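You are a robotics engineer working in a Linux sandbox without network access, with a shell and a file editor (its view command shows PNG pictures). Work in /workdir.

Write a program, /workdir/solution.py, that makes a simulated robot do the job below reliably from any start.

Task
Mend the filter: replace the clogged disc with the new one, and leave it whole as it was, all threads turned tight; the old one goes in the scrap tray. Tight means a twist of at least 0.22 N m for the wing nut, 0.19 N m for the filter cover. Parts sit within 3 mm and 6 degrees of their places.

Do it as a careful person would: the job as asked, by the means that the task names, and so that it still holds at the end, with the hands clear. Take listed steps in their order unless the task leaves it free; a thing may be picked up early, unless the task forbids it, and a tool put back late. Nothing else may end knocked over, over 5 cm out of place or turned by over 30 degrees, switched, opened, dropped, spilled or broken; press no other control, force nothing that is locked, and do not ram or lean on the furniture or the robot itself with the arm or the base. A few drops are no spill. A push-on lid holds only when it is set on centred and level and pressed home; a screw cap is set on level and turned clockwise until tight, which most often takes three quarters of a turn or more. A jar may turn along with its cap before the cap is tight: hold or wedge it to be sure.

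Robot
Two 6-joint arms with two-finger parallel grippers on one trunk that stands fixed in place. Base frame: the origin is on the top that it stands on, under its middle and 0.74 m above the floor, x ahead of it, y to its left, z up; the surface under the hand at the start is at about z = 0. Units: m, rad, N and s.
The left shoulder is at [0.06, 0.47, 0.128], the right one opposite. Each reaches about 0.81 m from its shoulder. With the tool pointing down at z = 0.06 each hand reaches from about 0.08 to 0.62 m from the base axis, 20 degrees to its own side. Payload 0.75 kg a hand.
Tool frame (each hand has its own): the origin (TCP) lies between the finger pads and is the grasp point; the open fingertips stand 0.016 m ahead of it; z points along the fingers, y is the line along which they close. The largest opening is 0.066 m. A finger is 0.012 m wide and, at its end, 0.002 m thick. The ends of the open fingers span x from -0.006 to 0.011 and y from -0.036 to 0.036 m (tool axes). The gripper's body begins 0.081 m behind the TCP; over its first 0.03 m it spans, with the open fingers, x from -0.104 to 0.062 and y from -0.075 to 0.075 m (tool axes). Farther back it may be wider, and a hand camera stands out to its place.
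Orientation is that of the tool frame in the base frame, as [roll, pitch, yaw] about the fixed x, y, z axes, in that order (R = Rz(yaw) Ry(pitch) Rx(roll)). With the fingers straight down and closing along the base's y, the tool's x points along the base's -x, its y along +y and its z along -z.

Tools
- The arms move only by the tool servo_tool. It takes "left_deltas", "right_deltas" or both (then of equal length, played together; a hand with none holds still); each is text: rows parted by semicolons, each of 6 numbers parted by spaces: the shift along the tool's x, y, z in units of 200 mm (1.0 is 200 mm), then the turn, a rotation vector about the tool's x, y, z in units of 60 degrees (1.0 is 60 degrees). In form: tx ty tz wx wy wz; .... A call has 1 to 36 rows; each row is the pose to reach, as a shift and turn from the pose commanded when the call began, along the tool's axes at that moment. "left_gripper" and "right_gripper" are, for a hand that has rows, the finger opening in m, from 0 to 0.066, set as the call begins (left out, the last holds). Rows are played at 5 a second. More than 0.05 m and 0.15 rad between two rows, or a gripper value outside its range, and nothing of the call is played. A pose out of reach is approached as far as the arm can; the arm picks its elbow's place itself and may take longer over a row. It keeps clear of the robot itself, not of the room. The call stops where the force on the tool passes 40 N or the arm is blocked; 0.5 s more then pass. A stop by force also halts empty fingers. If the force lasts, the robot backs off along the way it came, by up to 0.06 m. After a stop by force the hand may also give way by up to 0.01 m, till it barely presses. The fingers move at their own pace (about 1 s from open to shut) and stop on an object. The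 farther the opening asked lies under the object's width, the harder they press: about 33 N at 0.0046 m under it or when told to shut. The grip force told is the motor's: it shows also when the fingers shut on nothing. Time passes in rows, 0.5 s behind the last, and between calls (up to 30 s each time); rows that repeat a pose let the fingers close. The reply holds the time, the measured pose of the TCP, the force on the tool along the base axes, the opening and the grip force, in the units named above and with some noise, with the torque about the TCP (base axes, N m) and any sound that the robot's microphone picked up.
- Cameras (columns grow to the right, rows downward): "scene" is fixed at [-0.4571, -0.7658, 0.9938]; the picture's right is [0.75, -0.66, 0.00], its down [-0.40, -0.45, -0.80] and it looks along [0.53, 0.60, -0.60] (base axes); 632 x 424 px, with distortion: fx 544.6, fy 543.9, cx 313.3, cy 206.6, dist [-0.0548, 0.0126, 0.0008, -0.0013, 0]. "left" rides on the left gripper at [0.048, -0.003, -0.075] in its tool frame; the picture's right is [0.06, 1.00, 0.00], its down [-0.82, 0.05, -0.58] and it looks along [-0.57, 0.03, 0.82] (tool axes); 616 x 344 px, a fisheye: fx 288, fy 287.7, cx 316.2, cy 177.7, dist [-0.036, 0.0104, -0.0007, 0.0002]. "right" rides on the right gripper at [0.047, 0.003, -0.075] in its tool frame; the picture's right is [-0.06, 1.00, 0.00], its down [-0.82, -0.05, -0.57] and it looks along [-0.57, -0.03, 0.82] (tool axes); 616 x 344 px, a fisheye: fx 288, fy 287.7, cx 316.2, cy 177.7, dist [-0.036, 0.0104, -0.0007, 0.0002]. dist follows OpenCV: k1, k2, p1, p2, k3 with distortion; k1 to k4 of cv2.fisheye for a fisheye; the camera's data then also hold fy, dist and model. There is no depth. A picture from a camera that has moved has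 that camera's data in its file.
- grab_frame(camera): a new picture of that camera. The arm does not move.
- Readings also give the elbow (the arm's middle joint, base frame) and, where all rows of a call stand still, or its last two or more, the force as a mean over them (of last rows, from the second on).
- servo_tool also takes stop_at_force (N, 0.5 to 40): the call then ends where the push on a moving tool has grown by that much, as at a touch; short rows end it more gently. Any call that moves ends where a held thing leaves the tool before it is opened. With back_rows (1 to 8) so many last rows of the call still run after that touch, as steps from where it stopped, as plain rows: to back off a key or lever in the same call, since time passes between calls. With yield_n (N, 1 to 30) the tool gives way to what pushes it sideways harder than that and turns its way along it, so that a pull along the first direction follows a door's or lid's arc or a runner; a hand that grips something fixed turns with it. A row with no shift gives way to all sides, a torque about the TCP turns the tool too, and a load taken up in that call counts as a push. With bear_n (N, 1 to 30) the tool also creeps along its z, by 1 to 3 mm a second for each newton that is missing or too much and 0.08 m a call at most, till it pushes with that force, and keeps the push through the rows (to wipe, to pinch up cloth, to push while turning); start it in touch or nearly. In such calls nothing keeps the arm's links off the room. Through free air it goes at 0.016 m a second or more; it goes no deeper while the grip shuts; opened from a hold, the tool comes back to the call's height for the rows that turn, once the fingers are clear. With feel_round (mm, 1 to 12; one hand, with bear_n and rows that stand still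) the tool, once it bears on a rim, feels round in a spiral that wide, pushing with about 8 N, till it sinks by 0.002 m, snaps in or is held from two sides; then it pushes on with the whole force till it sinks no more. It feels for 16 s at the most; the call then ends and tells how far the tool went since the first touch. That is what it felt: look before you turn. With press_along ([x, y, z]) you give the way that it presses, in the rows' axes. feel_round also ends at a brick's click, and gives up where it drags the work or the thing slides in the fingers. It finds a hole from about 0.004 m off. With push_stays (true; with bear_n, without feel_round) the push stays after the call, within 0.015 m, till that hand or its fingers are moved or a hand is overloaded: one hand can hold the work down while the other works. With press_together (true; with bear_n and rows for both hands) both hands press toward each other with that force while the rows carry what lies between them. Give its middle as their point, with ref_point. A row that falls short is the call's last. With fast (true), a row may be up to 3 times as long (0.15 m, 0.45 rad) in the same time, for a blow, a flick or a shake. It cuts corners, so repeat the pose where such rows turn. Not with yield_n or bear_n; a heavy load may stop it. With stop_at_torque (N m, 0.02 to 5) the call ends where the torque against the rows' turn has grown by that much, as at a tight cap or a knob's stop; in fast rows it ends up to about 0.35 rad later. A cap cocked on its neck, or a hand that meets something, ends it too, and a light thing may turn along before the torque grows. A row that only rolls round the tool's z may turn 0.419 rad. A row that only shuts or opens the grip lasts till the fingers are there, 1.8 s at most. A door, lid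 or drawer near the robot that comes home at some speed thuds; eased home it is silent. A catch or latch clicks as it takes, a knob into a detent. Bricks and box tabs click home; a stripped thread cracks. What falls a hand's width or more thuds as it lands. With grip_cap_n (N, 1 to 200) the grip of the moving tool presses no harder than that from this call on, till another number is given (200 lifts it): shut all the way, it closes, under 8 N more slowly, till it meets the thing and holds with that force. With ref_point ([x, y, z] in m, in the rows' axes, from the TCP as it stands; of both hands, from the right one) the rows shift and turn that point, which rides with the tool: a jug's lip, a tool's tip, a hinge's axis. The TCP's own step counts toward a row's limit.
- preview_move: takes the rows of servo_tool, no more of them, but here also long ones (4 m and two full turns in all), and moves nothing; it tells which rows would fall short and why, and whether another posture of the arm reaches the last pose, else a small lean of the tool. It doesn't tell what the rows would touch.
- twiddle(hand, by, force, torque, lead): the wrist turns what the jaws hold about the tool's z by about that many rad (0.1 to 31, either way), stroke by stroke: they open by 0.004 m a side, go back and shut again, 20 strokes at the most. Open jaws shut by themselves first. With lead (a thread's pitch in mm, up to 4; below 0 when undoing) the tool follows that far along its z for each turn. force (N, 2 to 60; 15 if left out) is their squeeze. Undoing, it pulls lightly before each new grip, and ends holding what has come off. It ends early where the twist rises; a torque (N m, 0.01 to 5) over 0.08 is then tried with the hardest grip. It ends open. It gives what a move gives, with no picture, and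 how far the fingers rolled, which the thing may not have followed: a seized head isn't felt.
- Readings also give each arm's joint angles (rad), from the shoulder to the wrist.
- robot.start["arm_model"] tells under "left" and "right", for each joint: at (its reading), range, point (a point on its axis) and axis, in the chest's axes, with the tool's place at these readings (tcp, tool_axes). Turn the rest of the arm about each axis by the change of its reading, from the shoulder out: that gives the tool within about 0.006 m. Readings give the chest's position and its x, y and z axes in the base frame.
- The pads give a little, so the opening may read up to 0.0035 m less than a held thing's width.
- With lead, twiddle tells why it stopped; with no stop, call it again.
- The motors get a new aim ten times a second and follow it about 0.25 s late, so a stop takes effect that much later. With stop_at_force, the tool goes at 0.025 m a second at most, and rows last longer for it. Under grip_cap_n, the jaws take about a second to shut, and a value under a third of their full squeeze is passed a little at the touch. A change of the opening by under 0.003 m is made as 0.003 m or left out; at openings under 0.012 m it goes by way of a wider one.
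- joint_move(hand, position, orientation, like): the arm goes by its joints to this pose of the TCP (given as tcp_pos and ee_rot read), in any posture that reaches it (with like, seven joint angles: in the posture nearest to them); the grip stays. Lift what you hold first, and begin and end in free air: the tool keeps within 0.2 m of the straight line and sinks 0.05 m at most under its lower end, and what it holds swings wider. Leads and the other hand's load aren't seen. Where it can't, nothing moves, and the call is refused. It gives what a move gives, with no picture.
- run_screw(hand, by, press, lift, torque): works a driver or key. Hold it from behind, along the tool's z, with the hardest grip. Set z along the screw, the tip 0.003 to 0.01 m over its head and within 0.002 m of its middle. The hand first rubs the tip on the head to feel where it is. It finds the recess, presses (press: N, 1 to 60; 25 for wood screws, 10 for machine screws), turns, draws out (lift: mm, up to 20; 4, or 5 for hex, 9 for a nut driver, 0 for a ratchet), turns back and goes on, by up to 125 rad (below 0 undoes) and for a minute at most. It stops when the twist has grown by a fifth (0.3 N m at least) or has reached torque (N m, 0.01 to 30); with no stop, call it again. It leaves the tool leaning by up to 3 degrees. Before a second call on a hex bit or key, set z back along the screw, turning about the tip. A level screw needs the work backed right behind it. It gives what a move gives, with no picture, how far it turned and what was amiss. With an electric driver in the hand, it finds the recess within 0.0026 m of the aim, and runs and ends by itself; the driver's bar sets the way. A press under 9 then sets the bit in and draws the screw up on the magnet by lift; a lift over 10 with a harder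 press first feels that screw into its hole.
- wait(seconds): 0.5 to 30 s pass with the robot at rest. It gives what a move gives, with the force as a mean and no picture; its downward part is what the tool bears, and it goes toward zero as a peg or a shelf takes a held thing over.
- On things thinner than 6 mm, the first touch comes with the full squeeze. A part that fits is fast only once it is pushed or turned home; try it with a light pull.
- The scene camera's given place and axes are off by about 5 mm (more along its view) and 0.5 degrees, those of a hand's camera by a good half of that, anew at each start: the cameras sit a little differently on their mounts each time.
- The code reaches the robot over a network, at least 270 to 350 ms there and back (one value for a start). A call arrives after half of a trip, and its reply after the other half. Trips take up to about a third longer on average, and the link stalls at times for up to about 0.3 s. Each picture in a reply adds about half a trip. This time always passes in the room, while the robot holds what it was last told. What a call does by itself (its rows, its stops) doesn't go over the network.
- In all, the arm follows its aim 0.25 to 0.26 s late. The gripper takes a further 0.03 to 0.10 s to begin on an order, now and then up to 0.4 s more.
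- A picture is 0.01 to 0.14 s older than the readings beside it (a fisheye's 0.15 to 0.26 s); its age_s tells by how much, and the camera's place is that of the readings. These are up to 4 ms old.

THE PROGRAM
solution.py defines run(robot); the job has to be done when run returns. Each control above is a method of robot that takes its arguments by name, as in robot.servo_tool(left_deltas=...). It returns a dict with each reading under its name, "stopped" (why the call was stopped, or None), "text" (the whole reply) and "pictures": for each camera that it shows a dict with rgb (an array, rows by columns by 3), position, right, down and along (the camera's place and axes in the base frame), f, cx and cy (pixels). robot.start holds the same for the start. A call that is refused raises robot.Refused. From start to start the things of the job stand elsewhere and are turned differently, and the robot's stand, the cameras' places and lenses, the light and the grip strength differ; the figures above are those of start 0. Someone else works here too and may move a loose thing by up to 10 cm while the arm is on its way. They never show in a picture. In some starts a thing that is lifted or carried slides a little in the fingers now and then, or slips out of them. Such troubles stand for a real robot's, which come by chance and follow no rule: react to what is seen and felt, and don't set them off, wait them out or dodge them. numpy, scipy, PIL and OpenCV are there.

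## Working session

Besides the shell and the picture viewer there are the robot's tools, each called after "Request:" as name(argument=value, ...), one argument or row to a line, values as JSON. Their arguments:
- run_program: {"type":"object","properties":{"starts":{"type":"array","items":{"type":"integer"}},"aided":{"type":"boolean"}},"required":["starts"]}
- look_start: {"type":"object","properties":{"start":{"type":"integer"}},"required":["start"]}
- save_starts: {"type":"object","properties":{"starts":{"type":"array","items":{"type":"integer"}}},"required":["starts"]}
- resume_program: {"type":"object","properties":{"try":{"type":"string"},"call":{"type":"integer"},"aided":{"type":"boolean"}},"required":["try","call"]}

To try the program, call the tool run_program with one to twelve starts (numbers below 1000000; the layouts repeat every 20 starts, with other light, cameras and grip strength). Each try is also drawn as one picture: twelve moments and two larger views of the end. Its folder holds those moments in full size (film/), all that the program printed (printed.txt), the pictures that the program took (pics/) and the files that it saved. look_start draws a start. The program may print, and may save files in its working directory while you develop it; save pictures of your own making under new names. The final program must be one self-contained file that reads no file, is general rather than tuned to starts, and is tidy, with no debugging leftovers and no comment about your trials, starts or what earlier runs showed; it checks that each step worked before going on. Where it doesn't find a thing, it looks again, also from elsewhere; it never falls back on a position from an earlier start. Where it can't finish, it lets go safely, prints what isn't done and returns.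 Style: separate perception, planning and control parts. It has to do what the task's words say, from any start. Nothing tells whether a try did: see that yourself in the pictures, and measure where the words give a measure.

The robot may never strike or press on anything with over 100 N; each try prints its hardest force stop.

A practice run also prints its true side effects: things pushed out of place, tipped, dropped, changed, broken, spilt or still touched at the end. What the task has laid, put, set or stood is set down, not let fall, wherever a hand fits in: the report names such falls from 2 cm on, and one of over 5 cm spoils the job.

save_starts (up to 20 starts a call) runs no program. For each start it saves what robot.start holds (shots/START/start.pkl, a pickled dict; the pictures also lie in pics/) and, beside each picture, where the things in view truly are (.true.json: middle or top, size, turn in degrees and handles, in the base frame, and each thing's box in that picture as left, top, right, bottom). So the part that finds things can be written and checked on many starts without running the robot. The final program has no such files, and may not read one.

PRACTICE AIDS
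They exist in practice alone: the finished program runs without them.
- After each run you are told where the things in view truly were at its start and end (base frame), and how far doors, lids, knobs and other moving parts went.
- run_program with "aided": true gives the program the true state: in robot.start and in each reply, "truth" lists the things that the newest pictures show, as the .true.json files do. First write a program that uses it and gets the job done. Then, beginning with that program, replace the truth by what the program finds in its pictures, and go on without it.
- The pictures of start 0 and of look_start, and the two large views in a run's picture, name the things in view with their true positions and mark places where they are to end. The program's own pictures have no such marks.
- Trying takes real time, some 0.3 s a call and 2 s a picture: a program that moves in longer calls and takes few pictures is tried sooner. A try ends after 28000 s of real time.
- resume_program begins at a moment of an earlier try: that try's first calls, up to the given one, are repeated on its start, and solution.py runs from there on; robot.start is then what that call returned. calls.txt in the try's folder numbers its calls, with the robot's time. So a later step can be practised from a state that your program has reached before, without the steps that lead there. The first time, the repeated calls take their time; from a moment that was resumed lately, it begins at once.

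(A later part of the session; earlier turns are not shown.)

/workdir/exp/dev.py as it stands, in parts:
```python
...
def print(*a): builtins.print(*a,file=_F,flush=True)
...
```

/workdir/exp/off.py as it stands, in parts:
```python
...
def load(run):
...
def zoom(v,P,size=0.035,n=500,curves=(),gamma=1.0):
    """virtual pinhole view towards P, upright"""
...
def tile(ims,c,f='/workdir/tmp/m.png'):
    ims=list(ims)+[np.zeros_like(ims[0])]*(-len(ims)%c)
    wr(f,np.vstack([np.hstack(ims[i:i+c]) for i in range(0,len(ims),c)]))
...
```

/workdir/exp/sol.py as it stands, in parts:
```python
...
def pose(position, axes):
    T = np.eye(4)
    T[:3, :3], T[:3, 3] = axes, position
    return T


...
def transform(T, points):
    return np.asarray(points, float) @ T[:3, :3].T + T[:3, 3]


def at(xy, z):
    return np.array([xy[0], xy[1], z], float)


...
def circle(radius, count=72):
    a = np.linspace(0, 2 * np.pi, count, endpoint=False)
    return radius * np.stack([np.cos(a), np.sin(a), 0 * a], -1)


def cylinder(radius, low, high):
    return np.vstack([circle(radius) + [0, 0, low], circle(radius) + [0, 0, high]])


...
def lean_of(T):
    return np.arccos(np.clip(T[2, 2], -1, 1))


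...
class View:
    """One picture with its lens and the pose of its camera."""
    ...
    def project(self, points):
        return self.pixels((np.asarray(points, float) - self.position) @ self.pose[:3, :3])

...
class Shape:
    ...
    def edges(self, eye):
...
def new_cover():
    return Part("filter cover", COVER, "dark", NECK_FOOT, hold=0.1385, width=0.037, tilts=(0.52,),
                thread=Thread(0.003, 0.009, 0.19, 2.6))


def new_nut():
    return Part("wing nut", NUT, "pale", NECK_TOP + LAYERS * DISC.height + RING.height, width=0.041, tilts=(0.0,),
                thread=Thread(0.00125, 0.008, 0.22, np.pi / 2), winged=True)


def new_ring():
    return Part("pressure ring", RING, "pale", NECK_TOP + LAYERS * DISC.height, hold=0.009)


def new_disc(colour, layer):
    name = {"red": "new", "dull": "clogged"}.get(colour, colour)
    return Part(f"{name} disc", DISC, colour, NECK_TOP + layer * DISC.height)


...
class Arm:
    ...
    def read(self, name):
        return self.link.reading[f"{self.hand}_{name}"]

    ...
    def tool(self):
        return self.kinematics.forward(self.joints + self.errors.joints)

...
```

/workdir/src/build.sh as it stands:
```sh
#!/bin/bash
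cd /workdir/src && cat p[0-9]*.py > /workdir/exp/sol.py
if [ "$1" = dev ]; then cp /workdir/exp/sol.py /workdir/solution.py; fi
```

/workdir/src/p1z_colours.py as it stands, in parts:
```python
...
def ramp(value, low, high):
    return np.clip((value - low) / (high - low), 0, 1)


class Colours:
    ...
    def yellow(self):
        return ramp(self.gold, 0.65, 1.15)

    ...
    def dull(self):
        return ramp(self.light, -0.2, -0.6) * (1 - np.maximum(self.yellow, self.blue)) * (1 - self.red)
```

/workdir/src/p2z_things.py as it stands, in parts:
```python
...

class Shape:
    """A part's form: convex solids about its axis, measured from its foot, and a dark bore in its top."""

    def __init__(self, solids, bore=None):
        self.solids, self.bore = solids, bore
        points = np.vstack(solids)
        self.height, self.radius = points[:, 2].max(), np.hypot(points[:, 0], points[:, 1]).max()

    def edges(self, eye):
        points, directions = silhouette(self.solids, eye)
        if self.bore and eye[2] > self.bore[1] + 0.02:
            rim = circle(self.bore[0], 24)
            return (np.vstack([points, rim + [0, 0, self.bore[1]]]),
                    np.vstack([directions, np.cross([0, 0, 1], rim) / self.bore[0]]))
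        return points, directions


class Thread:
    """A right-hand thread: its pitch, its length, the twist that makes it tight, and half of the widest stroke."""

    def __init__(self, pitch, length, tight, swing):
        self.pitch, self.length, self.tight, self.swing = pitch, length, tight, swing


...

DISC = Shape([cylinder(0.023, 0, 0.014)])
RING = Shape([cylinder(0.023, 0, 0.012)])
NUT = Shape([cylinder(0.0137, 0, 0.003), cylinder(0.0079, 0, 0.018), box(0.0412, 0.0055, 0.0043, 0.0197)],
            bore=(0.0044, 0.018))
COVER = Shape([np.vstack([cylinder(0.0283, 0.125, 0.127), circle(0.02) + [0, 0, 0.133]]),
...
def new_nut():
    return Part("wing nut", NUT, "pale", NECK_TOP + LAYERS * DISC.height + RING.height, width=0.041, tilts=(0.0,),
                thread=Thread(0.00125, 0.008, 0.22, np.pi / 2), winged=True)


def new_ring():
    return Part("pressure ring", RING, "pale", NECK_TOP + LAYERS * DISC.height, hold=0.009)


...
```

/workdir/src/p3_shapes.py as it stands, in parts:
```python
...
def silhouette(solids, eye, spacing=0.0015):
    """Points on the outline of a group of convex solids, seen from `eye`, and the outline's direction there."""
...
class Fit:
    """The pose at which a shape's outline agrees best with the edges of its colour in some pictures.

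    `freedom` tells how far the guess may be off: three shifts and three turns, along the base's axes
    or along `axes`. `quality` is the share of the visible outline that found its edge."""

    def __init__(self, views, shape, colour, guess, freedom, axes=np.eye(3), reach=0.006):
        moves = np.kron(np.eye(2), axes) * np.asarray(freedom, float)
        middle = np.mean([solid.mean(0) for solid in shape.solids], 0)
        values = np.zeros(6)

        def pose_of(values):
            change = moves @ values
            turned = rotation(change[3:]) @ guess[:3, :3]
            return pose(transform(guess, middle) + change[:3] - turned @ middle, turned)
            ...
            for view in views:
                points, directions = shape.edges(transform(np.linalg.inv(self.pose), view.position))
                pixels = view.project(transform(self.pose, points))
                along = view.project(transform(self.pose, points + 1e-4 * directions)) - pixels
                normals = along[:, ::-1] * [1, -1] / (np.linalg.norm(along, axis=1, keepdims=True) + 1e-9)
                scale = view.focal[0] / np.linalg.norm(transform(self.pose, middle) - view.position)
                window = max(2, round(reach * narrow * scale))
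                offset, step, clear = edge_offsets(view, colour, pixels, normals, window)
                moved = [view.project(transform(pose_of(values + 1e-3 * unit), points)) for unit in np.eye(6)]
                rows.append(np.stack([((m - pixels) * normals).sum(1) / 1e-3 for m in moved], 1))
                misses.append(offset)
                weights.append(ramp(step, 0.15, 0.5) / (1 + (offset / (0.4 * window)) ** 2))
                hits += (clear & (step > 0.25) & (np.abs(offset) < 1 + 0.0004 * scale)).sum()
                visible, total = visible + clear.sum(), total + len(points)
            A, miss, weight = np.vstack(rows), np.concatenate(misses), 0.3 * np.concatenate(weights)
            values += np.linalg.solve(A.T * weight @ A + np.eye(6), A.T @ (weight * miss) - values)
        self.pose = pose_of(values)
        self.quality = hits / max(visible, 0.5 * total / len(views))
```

```bash
cd /workdir/runs; grep -v '^  #' 014_start4/trace.txt | grep -v '^pull\|^seized wing' | cut -c1-170 | head -190
```

```text
filter 0.32869852 0.8996897621509824 [137.4  51.4  49.9]
calibrated 0.00047238458889476846 [-0.1  0.5 -0.4 -1.3  2.3 -2.3] [-0.  -0.  -0.1  1.5 -0.6 -4.1]
filter 0.32862228 0.9056994818652849 [137.3  51.2  49.7]
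tray 0.9982183 [array([ 210., -220.,   20.])]
leaflet (array([ 0.3, -0. ], dtype=float32), array([0.4, 0.4], dtype=float32)) -13.015643
fit new disc [230. -68.   0.] [-0.9  0.1 -0.1] 0 1.0
fit filter cover [137.3  51.2  50. ] [0.8 0.  0.8] 90 1.0
      truth filter cover [140.  50. 124.] yaw -90.0 tilt 0 fit-truth [-1.8  1.2  0.8]
seized filter cover 0.0372 [-0.6  0.1 -0.5  0.1  0.  -0. ]
stroke 297 [138.2  51.2  52.5] -0.03 0.0372
seized filter cover 0.0372 [-0.7  0.4  1.1 -0.   0.  -0. ]
stroke 297 [138.2  51.2  55. ] -0.07 0.0372
seized filter cover 0.0372 [ 0.2 -0.9 -0.6 -0.  -0.   0.1]
stroke 297 [138.2  51.2  57.4] -0.08 0.0372
seized filter cover 0.0377 [-1.6  0.9 -0.3  0.7  0.4 -0.2]
stroke 298 [138.2  51.2  59.9] -0.01 0.0377
fit filter cover [138.2  51.2  59. ] [-0.2  0.   1. ] -160 0.99
      truth filter cover [140.  50. 133.] yaw 19.0 tilt 0 fit-truth [-2.   1.3  1. ]
seized filter cover 0.0377 [-0.1  0.1  0.8 -0.   0.1 -0.3]
held filter cover [-3.9  1.4  3.  -0.  -2.   0.3] 1.0
      truth filter cover [259. 340. 101.] yaw 66.0 tilt 2 fit-truth [-5.3  3.8  1.4]
lower [250.  345.   -1.5] [ 1.2 -2.   3.9]
fit filter cover [250. 345.   0.] [ 2.9 -2.3  1.1] -114 0.95
      truth filter cover [257. 339.  74.] yaw 67.0 tilt 0 fit-truth [-4.1  3.7  1.1]
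fit wing nut [137.3  51.2 148. ] [-0.4  0.3  0.4] 90 0.85
      truth wing nut [140.  50. 158.] yaw -90.0 tilt 0 fit-truth [-3.1  1.5  0.2]
stroke 190 [136.9  51.5 148.7] -0.05 0.0408
stroke 180 [136.9  51.5 149.3] -0.05 0.0408
stroke 180 [136.9  51.5 149.9] -0.08 0.0408
stroke 180 [136.9  51.5 150.5] -0.12 0.0408
stroke 180 [136.9  51.5 151.2] -0.12 0.0408
stroke 180 [136.9  51.5 151.8] -0.06 0.0408
stroke 180 [136.9  51.5 152.4] -0.06 0.0408
stroke 180 [136.9  51.5 153. ] -0.06 0.0408
stroke 180 [136.9  51.5 153.7] -0.04 0.0408
stroke 180 [136.9  51.5 154.3] -0.05 0.0408
stroke 180 [136.9  51.5 154.9] -0.06 0.0408
stroke 180 [136.9  51.5 155.5] -0.07 0.0408
stroke 180 [136.9  51.5 156.2] 0.0 0.0408
held wing nut [0.5 0.5 1.7 0.  0.8 0.2] 0.91
      truth wing nut [120. 225.  38.] yaw 13.0 tilt 0 fit-truth [-3.4  0.9 -0.8]
lower [115.  225.   -1.5] [ 0.1 -0.3  0.5]
fit wing nut [115. 225.   0.] [-0.  -0.   0.5] -167 0.93
      truth wing nut [119. 224.  10.] yaw 13.0 tilt 0 fit-truth [-4.   1.   0.3]
fit pressure ring [137.3  51.2 136. ] [ 0.7 -0.5 -1.1] 90 0.96
      truth pressure ring [140.  50. 142.] yaw -90.0 tilt 0 fit-truth [-2.   0.7 -1.1]
seized pressure ring 0.0442 [-0.4 -1.3  0.7 -0.5 -0.1  0.2]
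held pressure ring [-4.7  0.7  6.3  0.   9.  -0.3] 0.98
      truth pressure ring [ 45. 198.  36.] yaw -130.0 tilt 1 fit-truth [-7.1 -7.7 -2.7]
lower [ 40.  195.   -1.5] [-1.1 -3.1  0.4]
fit pressure ring [ 40. 195.   0.] [ 2.9  3.9 -1.6] 51 0.76
      truth pressure ring [ 47. 200.   6.] yaw -131.0 tilt 0 fit-truth [-4.1 -1.1 -1.6]
top {'yellow': 0.0, 'blue': 1.0, 'dull': 0.0} [np.float32(-0.49), np.float32(-0.51), np.float32(-0.0)]
fit blue disc [136.9  51.5 122. ] [ 1.7 -1.7 -1.9] 0 0.93
      truth blue disc [140.  50. 129.] yaw -90.0 tilt 0 fit-truth [-1.3 -0.3 -1.9]
seized blue disc 0.0442 [-0.6  0.8 -0.6  0.2  0.1  0.1]
held blue disc [ 0.6  0.5 -0.4 -0.  -0.3  0.1] 1.0
      truth blue disc [193. 223.  38.] yaw -48.0 tilt 1 fit-truth [-3.4  2.   0. ]
lower [190.  225.   -1.5] [ 0.  -1.1  1.1]
fit blue disc [190. 225.   0.] [ 0.6 -0.7 -0.4] 42 1.0
      truth blue disc [193. 223.   7.] yaw -48.0 tilt 0 fit-truth [-2.4  1.3 -0.4]
top {'yellow': 0.5959962606430054, 'blue': 0.0, 'dull': 0.0} [np.float32(0.02), np.float32(0.95), np.float32(0.48)]
fit yellow disc [136.9  51.5 108. ] [ 2.4 -1.5 -1.2] 0 0.83
      truth yellow disc [140.  50. 115.] yaw -90.0 tilt 0 fit-truth [-0.6 -0.  -1.2]
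seized yellow disc 0.0442 [-0.7 -0.6  2.2 -0.5  0.4 -0.5]
held yellow disc [ 1.6  0.7 -0.8 -0.   0.2  0.1] 0.89
      truth yellow disc [ 42. 122.  36.] yaw -79.0 tilt 0 fit-truth [-3.2  0.3  0.7]
lower [ 40.  120.   -1.5] [-0.2 -1.2  2. ]
fit yellow disc [ 40. 120.   0.] [ 0.4 -1.6  0.7] 11 0.77
      truth yellow disc [ 43. 118.   7.] yaw -79.0 tilt 0 fit-truth [-2.6  0.4  0.7]
top {'yellow': 0.0, 'blue': 1.0, 'dull': 0.0} [np.float32(-0.46), np.float32(-0.5), np.float32(-0.0)]
fit blue disc [136.9  51.5  94. ] [ 2.2 -1.4 -1.8] 0 0.87
      truth blue disc [141.  50. 101.] yaw -90.0 tilt 0 fit-truth [-1.8  0.1 -1.8]
seized blue disc 0.0439 [-0.8  0.1  0.2  0.2 -0.1 -0. ]
held blue disc [ 0.   1.   2.   0.  -1.7 -0.1] 1.0
      truth blue disc [239. 166.  37.] yaw -97.0 tilt 0 fit-truth [-2.6  0.7 -2.1]
lower [235.  165.   -1.5] [ 0.3 -0.3 -0.3]
fit blue disc [235. 165.   0.] [ 0.4 -0.1 -1.4] -6 1.0
      truth blue disc [238. 164.   7.] yaw -98.0 tilt 0 fit-truth [-2.6  0.9 -1.4]
top {'yellow': 0.7361830472946167, 'blue': 0.0, 'dull': 0.0} [np.float32(0.09), np.float32(1.02), np.float32(0.49)]
fit yellow disc [136.9  51.5  80. ] [0.8 1.2 1.5] 0 0.68
      truth yellow disc [140.  50.  87.] yaw -90.0 tilt 0 fit-truth [-2.2  2.7  1.5]
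seized yellow disc 0.0437 [-0.4  0.1 -1.  -0.3  0.3 -0.1]
held yellow disc [-2.8  1.   1.  -0.  -1.1  0. ] 1.0
      truth yellow disc [254.  87.  37.] yaw -99.0 tilt 0 fit-truth [-2.6  2.1 -0.9]
lower [250.   90.   -1.5] [ 0.3 -0.5  0.9]
fit yellow disc [250.  90.   0.] [0.7 0.8 0.5] -9 0.97
      truth yellow disc [253.  88.   7.] yaw -99.0 tilt 0 fit-truth [-2.3  2.8  0.5]
top {'yellow': 0.0, 'blue': 0.0, 'dull': 0.1997152715921402} [np.float32(0.17), np.float32(0.25), np.float32(-0.28)]
plan clogged disc 1.8586614875373246 right [0.35, np.float64(0.0), np.float64(-0.8726646259971648)]
fit clogged disc [136.9  51.5  66. ] [ 0.9 -0.6  0.4] 0 0.67
      truth clogged disc [140.  50.  73.] yaw -90.0 tilt 0 fit-truth [-2.1  0.9  0.4]
seized clogged disc 0.0439 [ 0.3 -0.4 -1.2 -0.6  0.2 -0.5]
held clogged disc [ 0.   0.3  0.2 -0.1 -0.4  0.3] 0.99
      truth clogged disc [ 210. -221.   43.] yaw -162.0 tilt 0 fit-truth [ 1.   0.9 -0.6]
lower [ 210.  -220.     2.5] [0.5 1.1 1.2]
fit clogged disc [ 210. -220.    4.] [ 0.8  1.  -1.6] -73 0.99
      truth clogged disc [ 210. -220.   11.] yaw -161.0 tilt 0 fit-truth [ 0.8  1.  -1.6]
plan new disc 1.6490227928737633 left [0.35, np.float64(0.4363323129985824), np.float64(0.0)]
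fit new disc [229.1 -67.9   0. ] [-0.7  1.   1. ] 0 1.0
      truth disc [230. -70.   7.] yaw 99.0 tilt 0 fit-truth [-1.6  3.1  1. ]
seized new disc 0.0449 [ 0.9  0.3 -1.3 -0.1 -0.   0. ]
held new disc [-0.8  0.6  0.3 -0.  -1.3  0.2] 1.0
      truth disc [142.  50. 184.] yaw 68.0 tilt 0 fit-truth [-2.2  0.5  0.3]
lower [136.9  51.5 154. ] [ 0.  -0.3  1.9]
lower [136.9  51.5 140. ] [-0.1 -1.3  1.5]
lower [136.9  51.5 126. ] [ 1.4 -0.3  1.8]
lower [136.9  51.5  64.5] [ 1.  -1.4  1.5]
fit new disc [136.9  51.5  66. ] [1.  1.  1.7] -32 0.83
      truth disc [140.  49.  73.] yaw 67.0 tilt 0 fit-truth [-2.1  3.4  1.7]
plan yellow disc 0.5241934709458509 left [0.35, np.float64(0.0), np.float64(-0.4363323129985824)]
fit yellow disc [250.7  90.8   0. ] [-0.6  0.5  0.9] -9 0.9
      truth yellow disc [253.  88.   7.] yaw -99.0 tilt 0 fit-truth [-2.9  3.3  0.9]
seized yellow disc 0.0444 [-0.3  0.2 -0.4  0.3 -0.3 -0.1]
held yellow disc [-1.3  0.6  1.2 -0.   0.7  0.2] 1.0
      truth yellow disc [139.  52. 188.] yaw -141.0 tilt 0 fit-truth [-1.9  0.  -0.1]
lower [136.9  51.5 154. ] [ 0.2 -1.4 -1.3]
lower [136.9  51.5 140. ] [ 0.5 -1.5 -1.5]
lower [136.9  51.5 126. ] [ 0.5 -1.4 -1.2]
lower [136.9  51.5  78.5] [ 0.5 -1.8  1. ]
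fit yellow disc [136.9  51.5  80. ] [ 1.5 -0.7 -0.4] -50 0.84
      truth yellow disc [140.  49.  87.] yaw -141.0 tilt 0 fit-truth [-1.6  1.8 -0.4]
plan blue disc 0.5432198700881997 left [0.35, np.float64(-0.4363323129985824), np.float64(0.8726646259971648)]
fit blue disc [235.4 164.9   0. ] [-0.2  0.1 -1.5] -6 1.0
      truth blue disc [238. 164.   7.] yaw -98.0 tilt 0 fit-truth [-2.7  1.  -1.5]
seized blue disc 0.0437 [-0.4 -0.5  1.5 -0.1  0.2 -0.1]
held blue disc [ 0.7  0.6  0.9  0.   0.2 -0. ] 1.0
      truth blue disc [138.  51. 186.] yaw -42.0 tilt 0 fit-truth [-1.3  0.9 -0.4]
lower [136.9  51.5 154. ] [-0.3 -0.8  0.4]
lower [136.9  51.5 140. ] [ 0.4 -0.2  0.7]
lower [136.9  51.5 126. ] [ 1.  -0.3 -0. ]
lower [136.9  51.5  92.5] [ 1.  -0.7  0.9]
fit blue disc [136.9  51.5  94. ] [ 1.2 -0.9 -1.2] 50 0.86
      truth blue disc [139.  49. 101.] yaw -42.0 tilt 0 fit-truth [-0.9  1.6 -1.2]
plan yellow disc 0.5289826483947326 left [0.35, np.float64(0.4363323129985824), np.float64(0.0)]
fit yellow disc [ 40.4 118.4   0. ] [-0.4  0.2  0.6] 11 0.83
      truth yellow disc [ 43. 118.   7.] yaw -79.0 tilt 0 fit-truth [-3.   0.6  0.6]
seized yellow disc 0.0437 [-0.   0.4  1.6  0.1 -0.   0.3]
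held yellow disc [-0.4  1.   0.7 -0.  -0.5  0.1] 0.99
      truth yellow disc [139.  51. 186.] yaw -91.0 tilt 0 fit-truth [-1.6  0.4  0.2]
lower [136.9  51.5 154. ] [ 1.2 -0.1  0.6]
lower [136.9  51.5 140. ] [ 0.2 -1.3  1.3]
lower [136.9  51.5 126. ] [ 0.7 -0.3  1. ]
lower [136.9  51.5 106.5] [ 0.8 -0.4  1.5]
fit yellow disc [136.9  51.5 108. ] [ 1.3 -1.3 -1.3] -1 0.71
      truth yellow disc [139.  50. 115.] yaw -91.0 tilt 0 fit-truth [-0.8  0.1 -1.3]
plan blue disc 0.47592664001904333 left [0.35, np.float64(0.4363323129985824), np.float64(0.4363323129985824)]
fit blue disc [190.6 224.3   0. ] [-0.6  0.1 -0.6] 42 1.0
      truth blue disc [193. 223.   7.] yaw -48.0 tilt 0 fit-truth [-3.   1.4 -0.6]
seized blue disc 0.0437 [-1.2 -0.3 -0.3  0.3 -0.  -0. ]
held blue disc [-0.4  0.6  0.4 -0.   0.4 -0. ] 1.0
      truth blue disc [139.  51. 188.] yaw -66.0 tilt 0 fit-truth [-1.1  0.2 -0.6]
lower [136.9  51.5 154. ] [-0.5 -0.8  0.2]
lower [136.9  51.5 140. ] [-0.1 -0.8  1.1]
lower [136.9  51.5 126. ] [ 0.9 -1.1  1.4]
lower [136.9  51.5 120.5] [ 0.9 -0.8  1.8]
fit blue disc [136.9  51.5 122. ] [ 1.1 -1.  -1.1] 25 0.93
      truth blue disc [139.  50. 129.] yaw -66.0 tilt 0 fit-truth [-1.   0.5 -1.1]
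plan pressure ring 0.5189748368876532 left [0.35, np.float64(1.3089969389957472), np.float64(0.4363323129985824)]
fit pressure ring [ 42.9 198.9   0. ] [ 1.2  1.7 -1.3] 51 1.0
      truth pressure ring [ 47. 200.   6.] yaw -131.0 tilt 0 fit-truth [-2.9  0.6 -1.3]
seized pressure ring 0.0444 [ 0.5 -0.4 -0.8 -0.  -0.  -0.3]
held pressure ring [-0.2  0.5  1.8 -0.  -0.8  0.1] 0.93
      truth pressure ring [139.  50. 187.] yaw -166.0 tilt 0 fit-truth [-1.  -0.  -2.2]
lower [136.9  51.5 154. ] [ 0.3 -0.3  1.5]
lower [136.9  51.5 140. ] [ 0.6 -0.4  1.4]
lower [136.9  51.5 134.5] [ 1.8 -1.3  1.5]
fit pressure ring [136.9  51.5 136. ] [ 0.6 -0.2 -1.1] 15 0.98
      truth pressure ring [139.  50. 142.] yaw -166.0 tilt 0 fit-truth [-1.4  1.3 -1.1]
fit wing nut [115. 225.   0.] [-0.2 -0.3  0.5] -167 0.94
      truth wing nut [119. 224.  10.] yaw 13.0 tilt 0 fit-truth [-4.3  0.7  0.4]
held wing nut [-1.1  0.6  0.9  0.   0.2 -0.3] 0.91
      truth wing nut [140.  50. 192.] yaw 100.0 tilt 1 fit-truth [-2.   1.2 -1.5]
lower [136.9  51.5 154.5] [0.6 1.  2. ]
stroke -180 [136.9  51.5 155.4] 0.05 0.0408
stroke -180 [136.9  51.5 154.7] 0.1 0.0408
stroke -180 [136.9  51.5 154.1] 0.09 0.0408
stroke -180 [136.9  51.5 153.5] 0.0 0.0408
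stroke -179 [136.9  51.5 152.9] 0.08 0.0408
stroke -180 [136.9  51.5 152.2] 0.03 0.0408
stroke -180 [136.9  51.5 151.6] 0.05 0.0408
stroke -180 [136.9  51.5 151. ] 0.04 0.0408
stroke -180 [136.9  51.5 150.4] 0.02 0.0408
stroke -180 [136.9  51.5 149.8] 0.12 0.0408
stroke -180 [136.9  51.5 149.1] 0.04 0.0408
stroke -180 [136.9  51.5 148.5] 0.05 0.0408
stroke -43 [136.9  51.5 148.3] -0.44 0.0408
tighten 0.5 -0.1
fit wing nut [136.9  51.5 148.3] [0.4 0.3 0.4] -120 0.95
      truth wing nut [140.  50. 158.] yaw 59.0 tilt 0 fit-truth [-2.7  1.8  0.6]
```

```bash
cd /workdir/runs; tail -22 014_start4/trace.txt | cut -c1-220; echo; tail -8 014_start0/trace.txt | cut -c1-200
```

```text
fit filter cover [252.9 342.7   0. ] [0.  0.  1.3] -114 0.96
      truth filter cover [257. 339.  74.] yaw 67.0 tilt 0 fit-truth [-4.1  3.7  1.3]
  #615 servo l n=4  t=1302.2 p=[249.3 339.9 150.7] F=[-0.2, 0.9, 5.7] Mz=0.0 w=0.066 q6=0.054
  #616 servo l n=2  t=1303.5 p=[249.1 338.4 150.8] F=[-3.6, 2.3, 0.9] Mz=-0.04 w=0.066 q6=0.054
  #617 servo l n=2  t=1304.8 p=[250.5 340.3 150.5] F=[-0.2, 1.5, -3.3] Mz=-0.02 w=0.066 q6=0.07
  #618 servo l n=1 {'left_gripper': 0.0} t=1306.3 p=[250.6 340.  153. ] F=[-3.4, 1.9, 0.4] Mz=0.04 w=0.0374 q6=0.072
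seized filter cover 0.0374 [ 0.4  0.2  1.4 -0.3 -0.3  1. ]
  #619 servo l n=3  t=1307.8 p=[250.5 340.5 167.9] F=[0.6, -2.4, -8.2] Mz=0.0 w=0.0374 q6=0.061
  #620 servo l n=25  t=1313.8 p=[129.5  51.5 330. ] F=[3.0, -10.7, 5.8] Mz=0.0 w=0.0374 q6=0.042
  #622 pic left
held filter cover [-2.9  0.2  3.9  0.  -2.  -0.1] 0.97
      truth filter cover [135.  51. 250.] yaw 20.0 tilt 1 fit-truth [-0.3 -1.3 -0.1]
  #623 servo l n=2  t=1317.1 p=[132.4  52.  323.4] F=[1.8, -9.5, 5.6] Mz=0.01 w=0.0374 q6=0.042
  #624 servo l n=2  t=1318.4 p=[132.6  52.  323.4] F=[1.2, -11.0, 5.4] Mz=0.0 w=0.0374 q6=0.042
  #625 servo l n=2  t=1319.7 p=[132.2  51.9 323.4] F=[0.3, -3.5, -2.2] Mz=0.03 w=0.0374 q6=0.042
  #626 servo l n=3  t=1321.2 p=[131.9  51.9 307.2] F=[2.5, -10.5, 5.7] Mz=-0.01 w=0.0374 q6=0.038
lower [136.9  51.5 154. ] [-0.3 -0.3  1.1]
  #627 servo l n=3  t=1322.7 p=[131.5  51.6 293. ] F=[2.0, -10.5, 4.7] Mz=0.03 w=0.0374 q6=0.033
lower [136.9  51.5 140. ] [-0.9 -0.3  0.9]
  #628 servo l n=3  t=1324.2 p=[131.2  51.3 278.7] F=[1.4, -10.8, 5.1] Mz=-0.03 w=0.0374 q6=0.044
lower [136.9  51.5 126. ] [-2.  -0.4  0.6]
  #629 servo l n=8  t=1326.6 p=[131.3  49.2 253. ] F=[-0.2, 3.4, -7.1] Mz=-0.01 w=0.0372 q6=0.026 stops so far: 1, the hardest at 42 N stopped in row 8 (left hand): the force on the tool passed its limit at 42 N (the rea

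      truth pressure ring [196. 135.  37.] yaw -69.0 tilt 0 fit-truth [ 2.  -6.2 -3.6]
  #264 servo l n=5  t=588.1 p=[181.  144.3  18.8] F=[1.2, -0.7, 7.8] Mz=0.15 w=0.0447 q6=1.37
lower [190.  135.   -1.5] [ 2.7 -1.   2.2]
  #265 servo l n=1 {'left_gripper': 0.066} t=589.4 p=[178.4 143.7  17.6] F=[-0.8, -1.4, 5.9] Mz=0.13 w=0.0655 q6=1.377
  #266 servo l n=3  t=591.0 p=[178.5 143.   57.3] F=[0.2, 0.6, -6.8] Mz=-0.12 w=0.0658 q6=1.161
  #268 pic left
fit pressure ring [190. 135.   0.] [-2.4  3.7 -2.9] 111 0.48
      truth pressure ring [189. 141.   6.] yaw -68.0 tilt 0 fit-truth [-1.4 -2.3 -2.9]
```

```bash
cd /workdir/exp; cat >> off.py <<'E'
def fits(run):
    out=[]
    for f in sorted(glob.glob(f'/workdir/runs/{run}/fits.pkl')):
        for r in pickle.load(open(f,'rb')):
            vs=[]
            for d in r['views']:
                v=View.__new__(View); v.__dict__.update(d); vs.append(v)
            r['views']=vs; r['run']=f.split('/')[-2]; out.append(r)
    return out
def part_of(r):
    n=r['name']
    return new_cover() if 'cover' in n else new_nut() if 'nut' in n else new_ring() if 'ring' in n else new_disc(r['colour'],0)
def show(r,T=None,size=0.04,n=300,shape=None,text=None,gamma=0.8,z=None):
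    v=r['views'][0]; p=part_of(r); T=r['pose'] if T is None else T; shape=shape or p.shape
    e=transform(T,shape.edges(transform(np.linalg.inv(T),v.position))[0])
    im=zoom(v,transform(T,[0,0,p.hold if z is None else z]),size,n,[e[::2]],gamma)
    cv2.putText(im,text or f"{r['run'][4:]} #{r['call']} {r['kind']} {r['quality']:.2f}",(3,13),0,0.45,(255,255,255),1,cv2.LINE_AA)
    return im
E
cat > t.py <<'E'
from off import *
R=fits('014_*')
tile([show(r) for r in R if 'ring' in r['name'] or 'clog' in r['name']][:20],5)
E
python t.py
```

```text
(no output)
```

View /workdir/tmp/m.png

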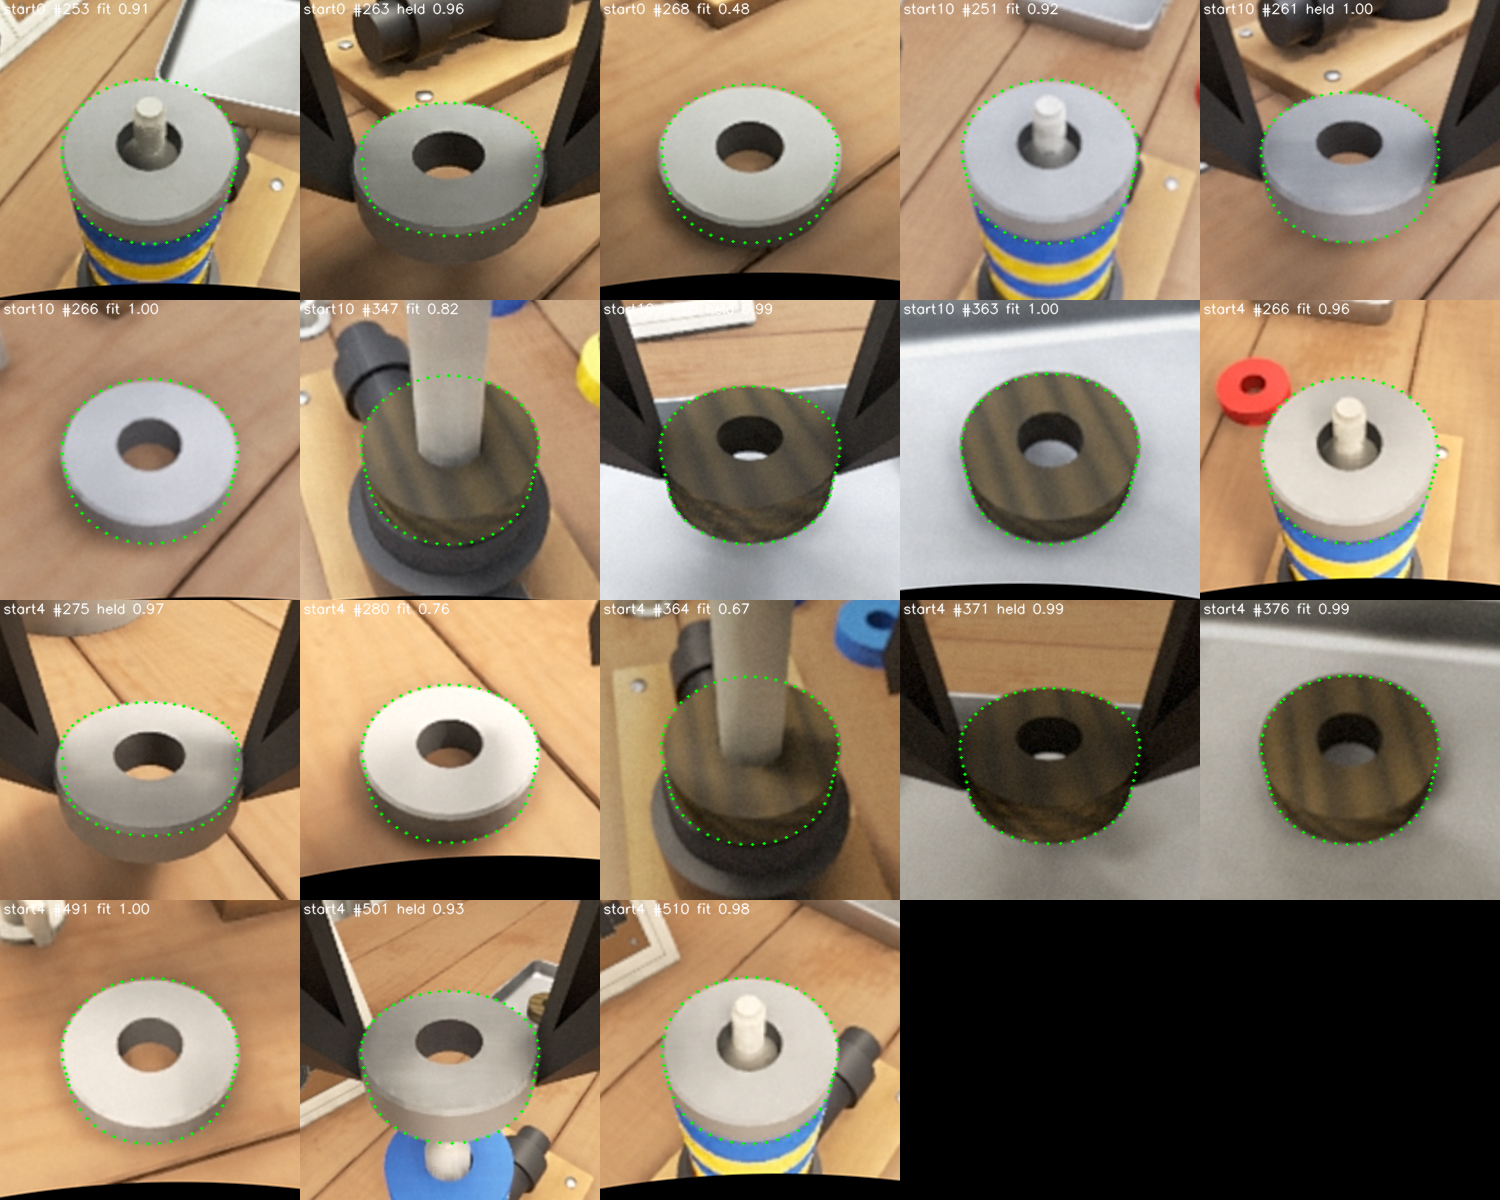

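```bash
cd /workdir/src; python - <<'E'
s=open('p2z_things.py').read()
a=s.index('class Shape'); b=s.index('class Thread')
s=s[:a]+'''class Shape:
    """A part's form, measured from its foot: convex solids, and the rims that show on its upper faces.

    A rim is a radius and a height; a negative radius is the rim of a hole."""

    def __init__(self, solids, rims=()):
        self.solids, self.rims = solids, rims
        points = np.vstack(solids)
        self.height, self.radius = points[:, 2].max(), np.hypot(points[:, 0], points[:, 1]).max()

    def edges(self, eye):
        """Points on the edges that can be seen from `eye`, and the edges' directions."""
        found = [silhouette(self.solids, eye)]
        for radius, height in self.rims:
            rim = circle(abs(radius), 48 if radius > 0 else 32)
            if radius > 0:
                rim = rim[rim[:, :2] @ eye[:2] > 1.5 * radius ** 2]
            if eye[2] > height + 0.02:
                found.append((rim + [0, 0, height], np.cross([0, 0, -1], rim) / radius))
        return [np.vstack(column) for column in zip(*found)]


'''+s[b:]
s=s.replace("DISC = Shape([cylinder(0.023, 0, 0.014)])","DISC = Shape([cylinder(0.023, 0, 0.014)], [(0.0228, 0.014), (-0.008, 0.014)])")
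s=s.replace("RING = Shape([cylinder(0.023, 0, 0.012)])","RING = Shape([cylinder(0.023, 0, 0.0117)], [(0.0228, 0.0115), (-0.0082, 0.012)])")
s=s.replace("bore=(0.0044, 0.018))","[(-0.0044, 0.018)])")
s=s.replace("DISC.height + RING.height,","DISC.height + 0.012,")
s=s.replace('RING, "pale"','RING, "plain"')
open('p2z_things.py','w').write(s)
s=open('p3_shapes.py').read()
s=s.replace('''    or along `axes`. `quality` is the share of the visible outline that found its edge."""

    def __init__(self, views, shape, colour, guess, freedom, axes=np.eye(3), reach=0.006):''','''    or along `axes`. What lies behind the convex solid `screen` is left out.
    `quality` is the share of the visible outline that found its edge."""

    def __init__(self, views, shape, colour, guess, freedom, axes=np.eye(3), reach=0.006, screen=None):''')
s=s.replace('''                moved = [view.project''','''                if screen is not None:
                    sides = spatial.ConvexHull(view.project(screen)).equations
                    clear &= (pixels @ sides[:, :2].T + sides[:, 2]).max(1) > 2
                moved = [view.project''')
s=s.replace("weights.append(ramp(step, 0.15, 0.5) / (1","weights.append(clear * ramp(step, 0.15, 0.5) / (1")
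open('p3_shapes.py','w').write(s)
s=open('p1z_colours.py').read()
s=s.replace("return ramp(self.light, -0.2, -0.6) * (1","return ramp(self.light, 0.1, -0.4) * (1")
s=s.replace("ramp(self.gold, 0.65, 1.15)","ramp(self.gold - self.warm, 0.35, 0.75)")
open('p1z_colours.py','w').write(s)
E
./build.sh; cd ../exp; cat > t.py <<'E'
from off import *
R=fits('014_*'); ims=[]
for r in R:
    p=part_of(r); v=r['views'][0]
    if p.thread: continue
    g=r['guess']; out=[]
    on=r['kind']=='fit' and g[2,3]>0.05
    scr=cylinder(0.008,g[2,3]+p.shape.height+0.002,0.166)+at(g[:3,3],0) if on else None
    for reach in (0.003,0.006):
        if r['kind']=='held': f=Fit([v],p.shape,p.colour,g,[0.003,0.0005,0.003,0.005,0.08,0.02],v.tool[:3,:3],reach=reach)
        else: f=Fit([v],p.shape,p.colour,g,[0.007,0.007,0.0015,0,0,0],reach=reach,screen=scr)
        c=f.pose[:3,3]+f.pose[:3,2]*p.shape.height/2
        t=min((t for t in r['truth'] if 'centre' in t),key=lambda t:np.linalg.norm(c-t['centre']))
        out.append(f"q={f.quality:.2f} d={(c-t['centre'])*1000} tilt={np.degrees(lean_of(f.pose)):.1f}/{t['tilt']}")
    print(r['run'][4:],r['call'],r['kind'],'F' if on else ' ',r['name'][:7],*out,sep='\t')
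    if p.colour in('yellow','plain','dull') and r['run'].endswith('4') or r['run'].endswith('t0'): ims.append(show(r,f.pose))
tile(ims[:25],5)
E
python t.py | cut -c1-150
```

```text
start0	253	fit	F	pressur	q=0.94 d=[-6.12 -0.76  0.54] tilt=0.0/0	q=0.93 d=[-6.26 -0.66  0.75] tilt=0.0/0
start0	263	held	 	pressur	q=0.96 d=[-3.07 -1.42 -1.8 ] tilt=2.1/0	q=0.93 d=[-2.82 -1.49 -2.02] tilt=2.6/0
start0	268	fit	 	pressur	q=0.70 d=[-3.15 -1.04 -1.2 ] tilt=0.0/0	q=0.95 d=[-3.95 -0.12 -0.29] tilt=0.0/0
start10	251	fit	F	pressur	q=0.93 d=[-1.42 -1.32 -0.28] tilt=0.0/0	q=0.91 d=[-1.62 -1.13  0.03] tilt=0.0/0
start10	261	held	 	pressur	q=1.00 d=[-1.27 -2.96 -1.24] tilt=1.3/1	q=1.00 d=[-1.24 -2.97 -1.29] tilt=1.4/1
start10	266	fit	 	pressur	q=0.99 d=[-1.97 -2.24 -0.56] tilt=0.0/0	q=0.98 d=[-2.02 -2.21 -0.49] tilt=0.0/0
start10	272	fit	F	blue di	q=0.99 d=[-0.69 -2.63 -2.16] tilt=0.0/0	q=0.98 d=[-0.68 -2.59 -2.24] tilt=0.0/0
start10	282	held	 	blue di	q=0.97 d=[-0.93 -1.46 -1.17] tilt=0.6/0	q=0.97 d=[-0.93 -1.45 -1.17] tilt=0.7/0
start10	287	fit	 	blue di	q=0.98 d=[-2.26  0.39 -0.75] tilt=0.0/0	q=0.98 d=[-2.29  0.42 -0.72] tilt=0.0/0
start10	293	fit	F	yellow 	q=0.98 d=[-1.02 -1.55 -0.55] tilt=0.0/0	q=0.98 d=[-1.02 -1.57 -0.56] tilt=0.0/0
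start10	300	held	 	yellow 	q=1.00 d=[-1.91 -2.22 -0.29] tilt=1.0/1	q=1.00 d=[-1.88 -2.25 -0.31] tilt=1.1/1
start10	305	fit	 	yellow 	q=0.98 d=[-1.33 -1.77  0.2 ] tilt=0.0/0	q=0.96 d=[-1.34 -1.74  0.24] tilt=0.0/0
start10	311	fit	F	blue di	q=0.98 d=[-0.51 -2.49 -1.62] tilt=0.0/0	q=0.96 d=[-0.53 -2.44 -1.66] tilt=0.0/0
start10	317	held	 	blue di	q=0.98 d=[-1.35 -2.63 -1.1 ] tilt=0.9/1	q=0.98 d=[-1.32 -2.64 -1.15] tilt=1.1/1
start10	322	fit	 	blue di	q=1.00 d=[-1.63 -3.17 -1.63] tilt=0.0/0	q=0.99 d=[-1.65 -3.15 -1.63] tilt=0.0/0
start10	328	fit	F	yellow 	q=0.97 d=[-1.96  0.47  1.37] tilt=0.0/0	q=0.96 d=[-1.97  0.52  1.41] tilt=0.0/0
start10	335	held	 	yellow 	q=1.00 d=[-1.48  0.21  0.34] tilt=0.5/1	q=1.00 d=[-1.48  0.21  0.34] tilt=0.5/1
start10	340	fit	 	yellow 	q=0.98 d=[-2.21  1.04  1.42] tilt=0.0/0	q=0.98 d=[-2.23  1.05  1.45] tilt=0.0/0
start10	347	fit	F	clogged	q=0.97 d=[-2.14  0.1  -0.37] tilt=0.0/0	q=0.97 d=[-2.15  0.06 -0.34] tilt=0.0/0
start10	358	held	 	clogged	q=0.99 d=[-0.25  1.35 -0.59] tilt=0.8/0	q=0.98 d=[-0.26  1.36 -0.6 ] tilt=0.9/0
start10	363	fit	 	clogged	q=0.99 d=[-0.74  1.51 -0.9 ] tilt=0.0/0	q=0.99 d=[-0.69  1.5  -0.93] tilt=0.0/0
start10	366	fit	 	new dis	q=0.00 d=[ 42.83 -51.72   0.  ] tilt=0.0/0	q=0.00 d=[ 42.83 -51.72   0.  ] tilt=0.0/0
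start4	266	fit	F	pressur	q=0.95 d=[-1.97  1.01 -0.68] tilt=0.0/0	q=0.93 d=[-2.    1.06 -0.66] tilt=0.0/0
start4	275	held	 	pressur	q=0.66 d=[-3.07  0.08  0.62] tilt=0.2/1	q=0.67 d=[-3.58 -0.75 -0.23] tilt=1.0/1
start4	280	fit	 	pressur	q=0.96 d=[-4.14 -1.3  -1.66] tilt=0.0/0	q=0.86 d=[-3.81 -0.74 -1.15] tilt=0.0/0
start4	286	fit	F	blue di	q=0.99 d=[-1.35 -0.1  -1.74] tilt=0.0/0	q=0.99 d=[-1.35 -0.1  -1.73] tilt=0.0/0
start4	293	held	 	blue di	q=0.97 d=[-3.48  2.08  0.06] tilt=0.9/1	q=0.97 d=[-3.44  2.05 -0.01] tilt=1.1/1
start4	298	fit	 	blue di	q=0.99 d=[-2.51  1.33 -0.31] tilt=0.0/0	q=0.98 d=[-2.55  1.36 -0.28] tilt=0.0/0
start4	304	fit	F	yellow 	q=0.95 d=[-1.23  1.19  0.76] tilt=0.0/0	q=0.94 d=[-1.24  1.25  0.8 ] tilt=0.0/0
start4	315	held	 	yellow 	q=0.98 d=[-3.41  0.49  1.06] tilt=0.4/0	q=0.99 d=[-3.4   0.53  1.09] tilt=0.4/0
start4	320	fit	 	yellow 	q=0.87 d=[-3.07  1.03  2.03] tilt=0.0/0	q=0.87 d=[-3.09  1.07  2.07] tilt=0.0/0
start4	326	fit	F	blue di	q=0.98 d=[-1.85  0.14 -1.91] tilt=0.0/0	q=0.97 d=[-1.86  0.19 -1.9 ] tilt=0.0/0
start4	334	held	 	blue di	q=1.00 d=[-2.77  1.07 -1.75] tilt=1.0/0	q=1.00 d=[-2.73  0.99 -1.83] tilt=1.2/0
start4	339	fit	 	blue di	q=0.99 d=[-2.59  1.14 -1.23] tilt=0.0/0	q=0.98 d=[-2.59  1.14 -1.23] tilt=0.0/0
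start4	345	fit	F	yellow 	q=0.94 d=[-2.11  2.6   1.95] tilt=0.0/0	q=0.95 d=[-2.13  2.66  2.08] tilt=0.0/0
start4	352	held	 	yellow 	q=1.00 d=[-2.68  2.6  -0.24] tilt=1.1/0	q=1.00 d=[-2.63  2.51 -0.33] tilt=1.2/0
start4	357	fit	 	yellow 	q=0.99 d=[-2.53  3.27  1.57] tilt=0.0/0	q=0.99 d=[-2.54  3.27  1.59] tilt=0.0/0
start4	364	fit	F	clogged	q=0.98 d=[-1.67  0.92  0.1 ] tilt=0.0/0	q=0.95 d=[-1.69  0.87  0.17] tilt=0.0/0
start4	371	held	 	clogged	q=1.00 d=[ 0.63  0.89 -0.19] tilt=1.0/0	q=0.98 d=[ 0.69  0.91 -0.24] tilt=1.2/0
start4	376	fit	 	clogged	q=0.99 d=[-0.19  0.96 -0.08] tilt=0.0/0	q=0.99 d=[-0.19  0.97 -0.1 ] tilt=0.0/0
start4	380	fit	 	new dis	q=1.00 d=[-1.56  3.09  1.01] tilt=0.0/0	q=0.99 d=[-1.57  3.11  1.04] tilt=0.0/0
start4	389	held	 	new dis	q=1.00 d=[-2.36  0.77  0.54] tilt=1.1/0	q=1.00 d=[-2.36  0.78  0.55] tilt=1.1/0
start4	403	fit	F	new dis	q=0.94 d=[-2.05  3.3   1.63] tilt=0.0/0	q=0.93 d=[-2.09  3.33  1.82] tilt=0.0/0
start4	406	fit	 	yellow 	q=0.99 d=[-3.15  3.56  1.84] tilt=0.0/0	q=0.99 d=[-3.14  3.56  1.84] tilt=0.0/0
start4	416	held	 	yellow 	q=1.00 d=[-1.97  0.17  0.19] tilt=1.2/0	q=1.00 d=[-1.98  0.14  0.16] tilt=1.2/0
start4	428	fit	F	yellow 	q=0.98 d=[-1.72  1.95  0.59] tilt=0.0/0	q=0.97 d=[-1.7   1.99  0.66] tilt=0.0/0
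start4	431	fit	 	blue di	q=0.99 d=[-2.75  1.22 -1.37] tilt=0.0/0	q=0.98 d=[-2.76  1.22 -1.38] tilt=0.0/0
start4	438	held	 	blue di	q=0.96 d=[-1.26  0.87 -0.48] tilt=0.2/0	q=0.96 d=[-1.21  0.85 -0.57] tilt=0.3/0
start4	447	fit	F	blue di	q=0.93 d=[-0.91  1.63 -1.21] tilt=0.0/0	q=0.94 d=[-0.97  1.64 -1.17] tilt=0.0/0
start4	450	fit	 	yellow 	q=0.86 d=[-3.35  1.16  1.78] tilt=0.0/0	q=0.86 d=[-3.37  1.2   1.82] tilt=0.0/0
start4	459	held	 	yellow 	q=1.00 d=[-1.78  0.89  0.89] tilt=0.7/0	q=1.00 d=[-1.75  0.87  0.86] tilt=0.7/0
start4	470	fit	F	yellow 	q=0.93 d=[-1.41  1.45  0.9 ] tilt=0.0/0	q=0.91 d=[-1.43  1.49  0.93] tilt=0.0/0
start4	473	fit	 	blue di	q=0.99 d=[-3.11  1.47 -0.44] tilt=0.0/0	q=0.98 d=[-3.14  1.5  -0.41] tilt=0.0/0
start4	479	held	 	blue di	q=0.97 d=[-1.    0.14 -0.84] tilt=0.4/0	q=0.97 d=[-0.94  0.08 -0.96] tilt=0.7/0
start4	488	fit	F	blue di	q=0.97 d=[-1.08  0.57 -0.96] tilt=0.0/0	q=0.97 d=[-1.15  0.62 -0.9 ] tilt=0.0/0
start4	491	fit	 	pressur	q=0.98 d=[-3.45  0.69 -0.7 ] tilt=0.0/0	q=0.98 d=[-3.44  0.7  -0.72] tilt=0.0/0
start4	501	held	 	pressur	q=0.97 d=[-1.09  0.13 -2.01] tilt=1.5/0	q=0.96 d=[-1.09  0.15 -1.99] tilt=1.6/0
start4	510	fit	F	pressur	q=0.98 d=[-1.58  1.49 -0.74] tilt=0.0/0	q=0.96 d=[-1.62  1.55 -0.7 ] tilt=0.0/0
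```

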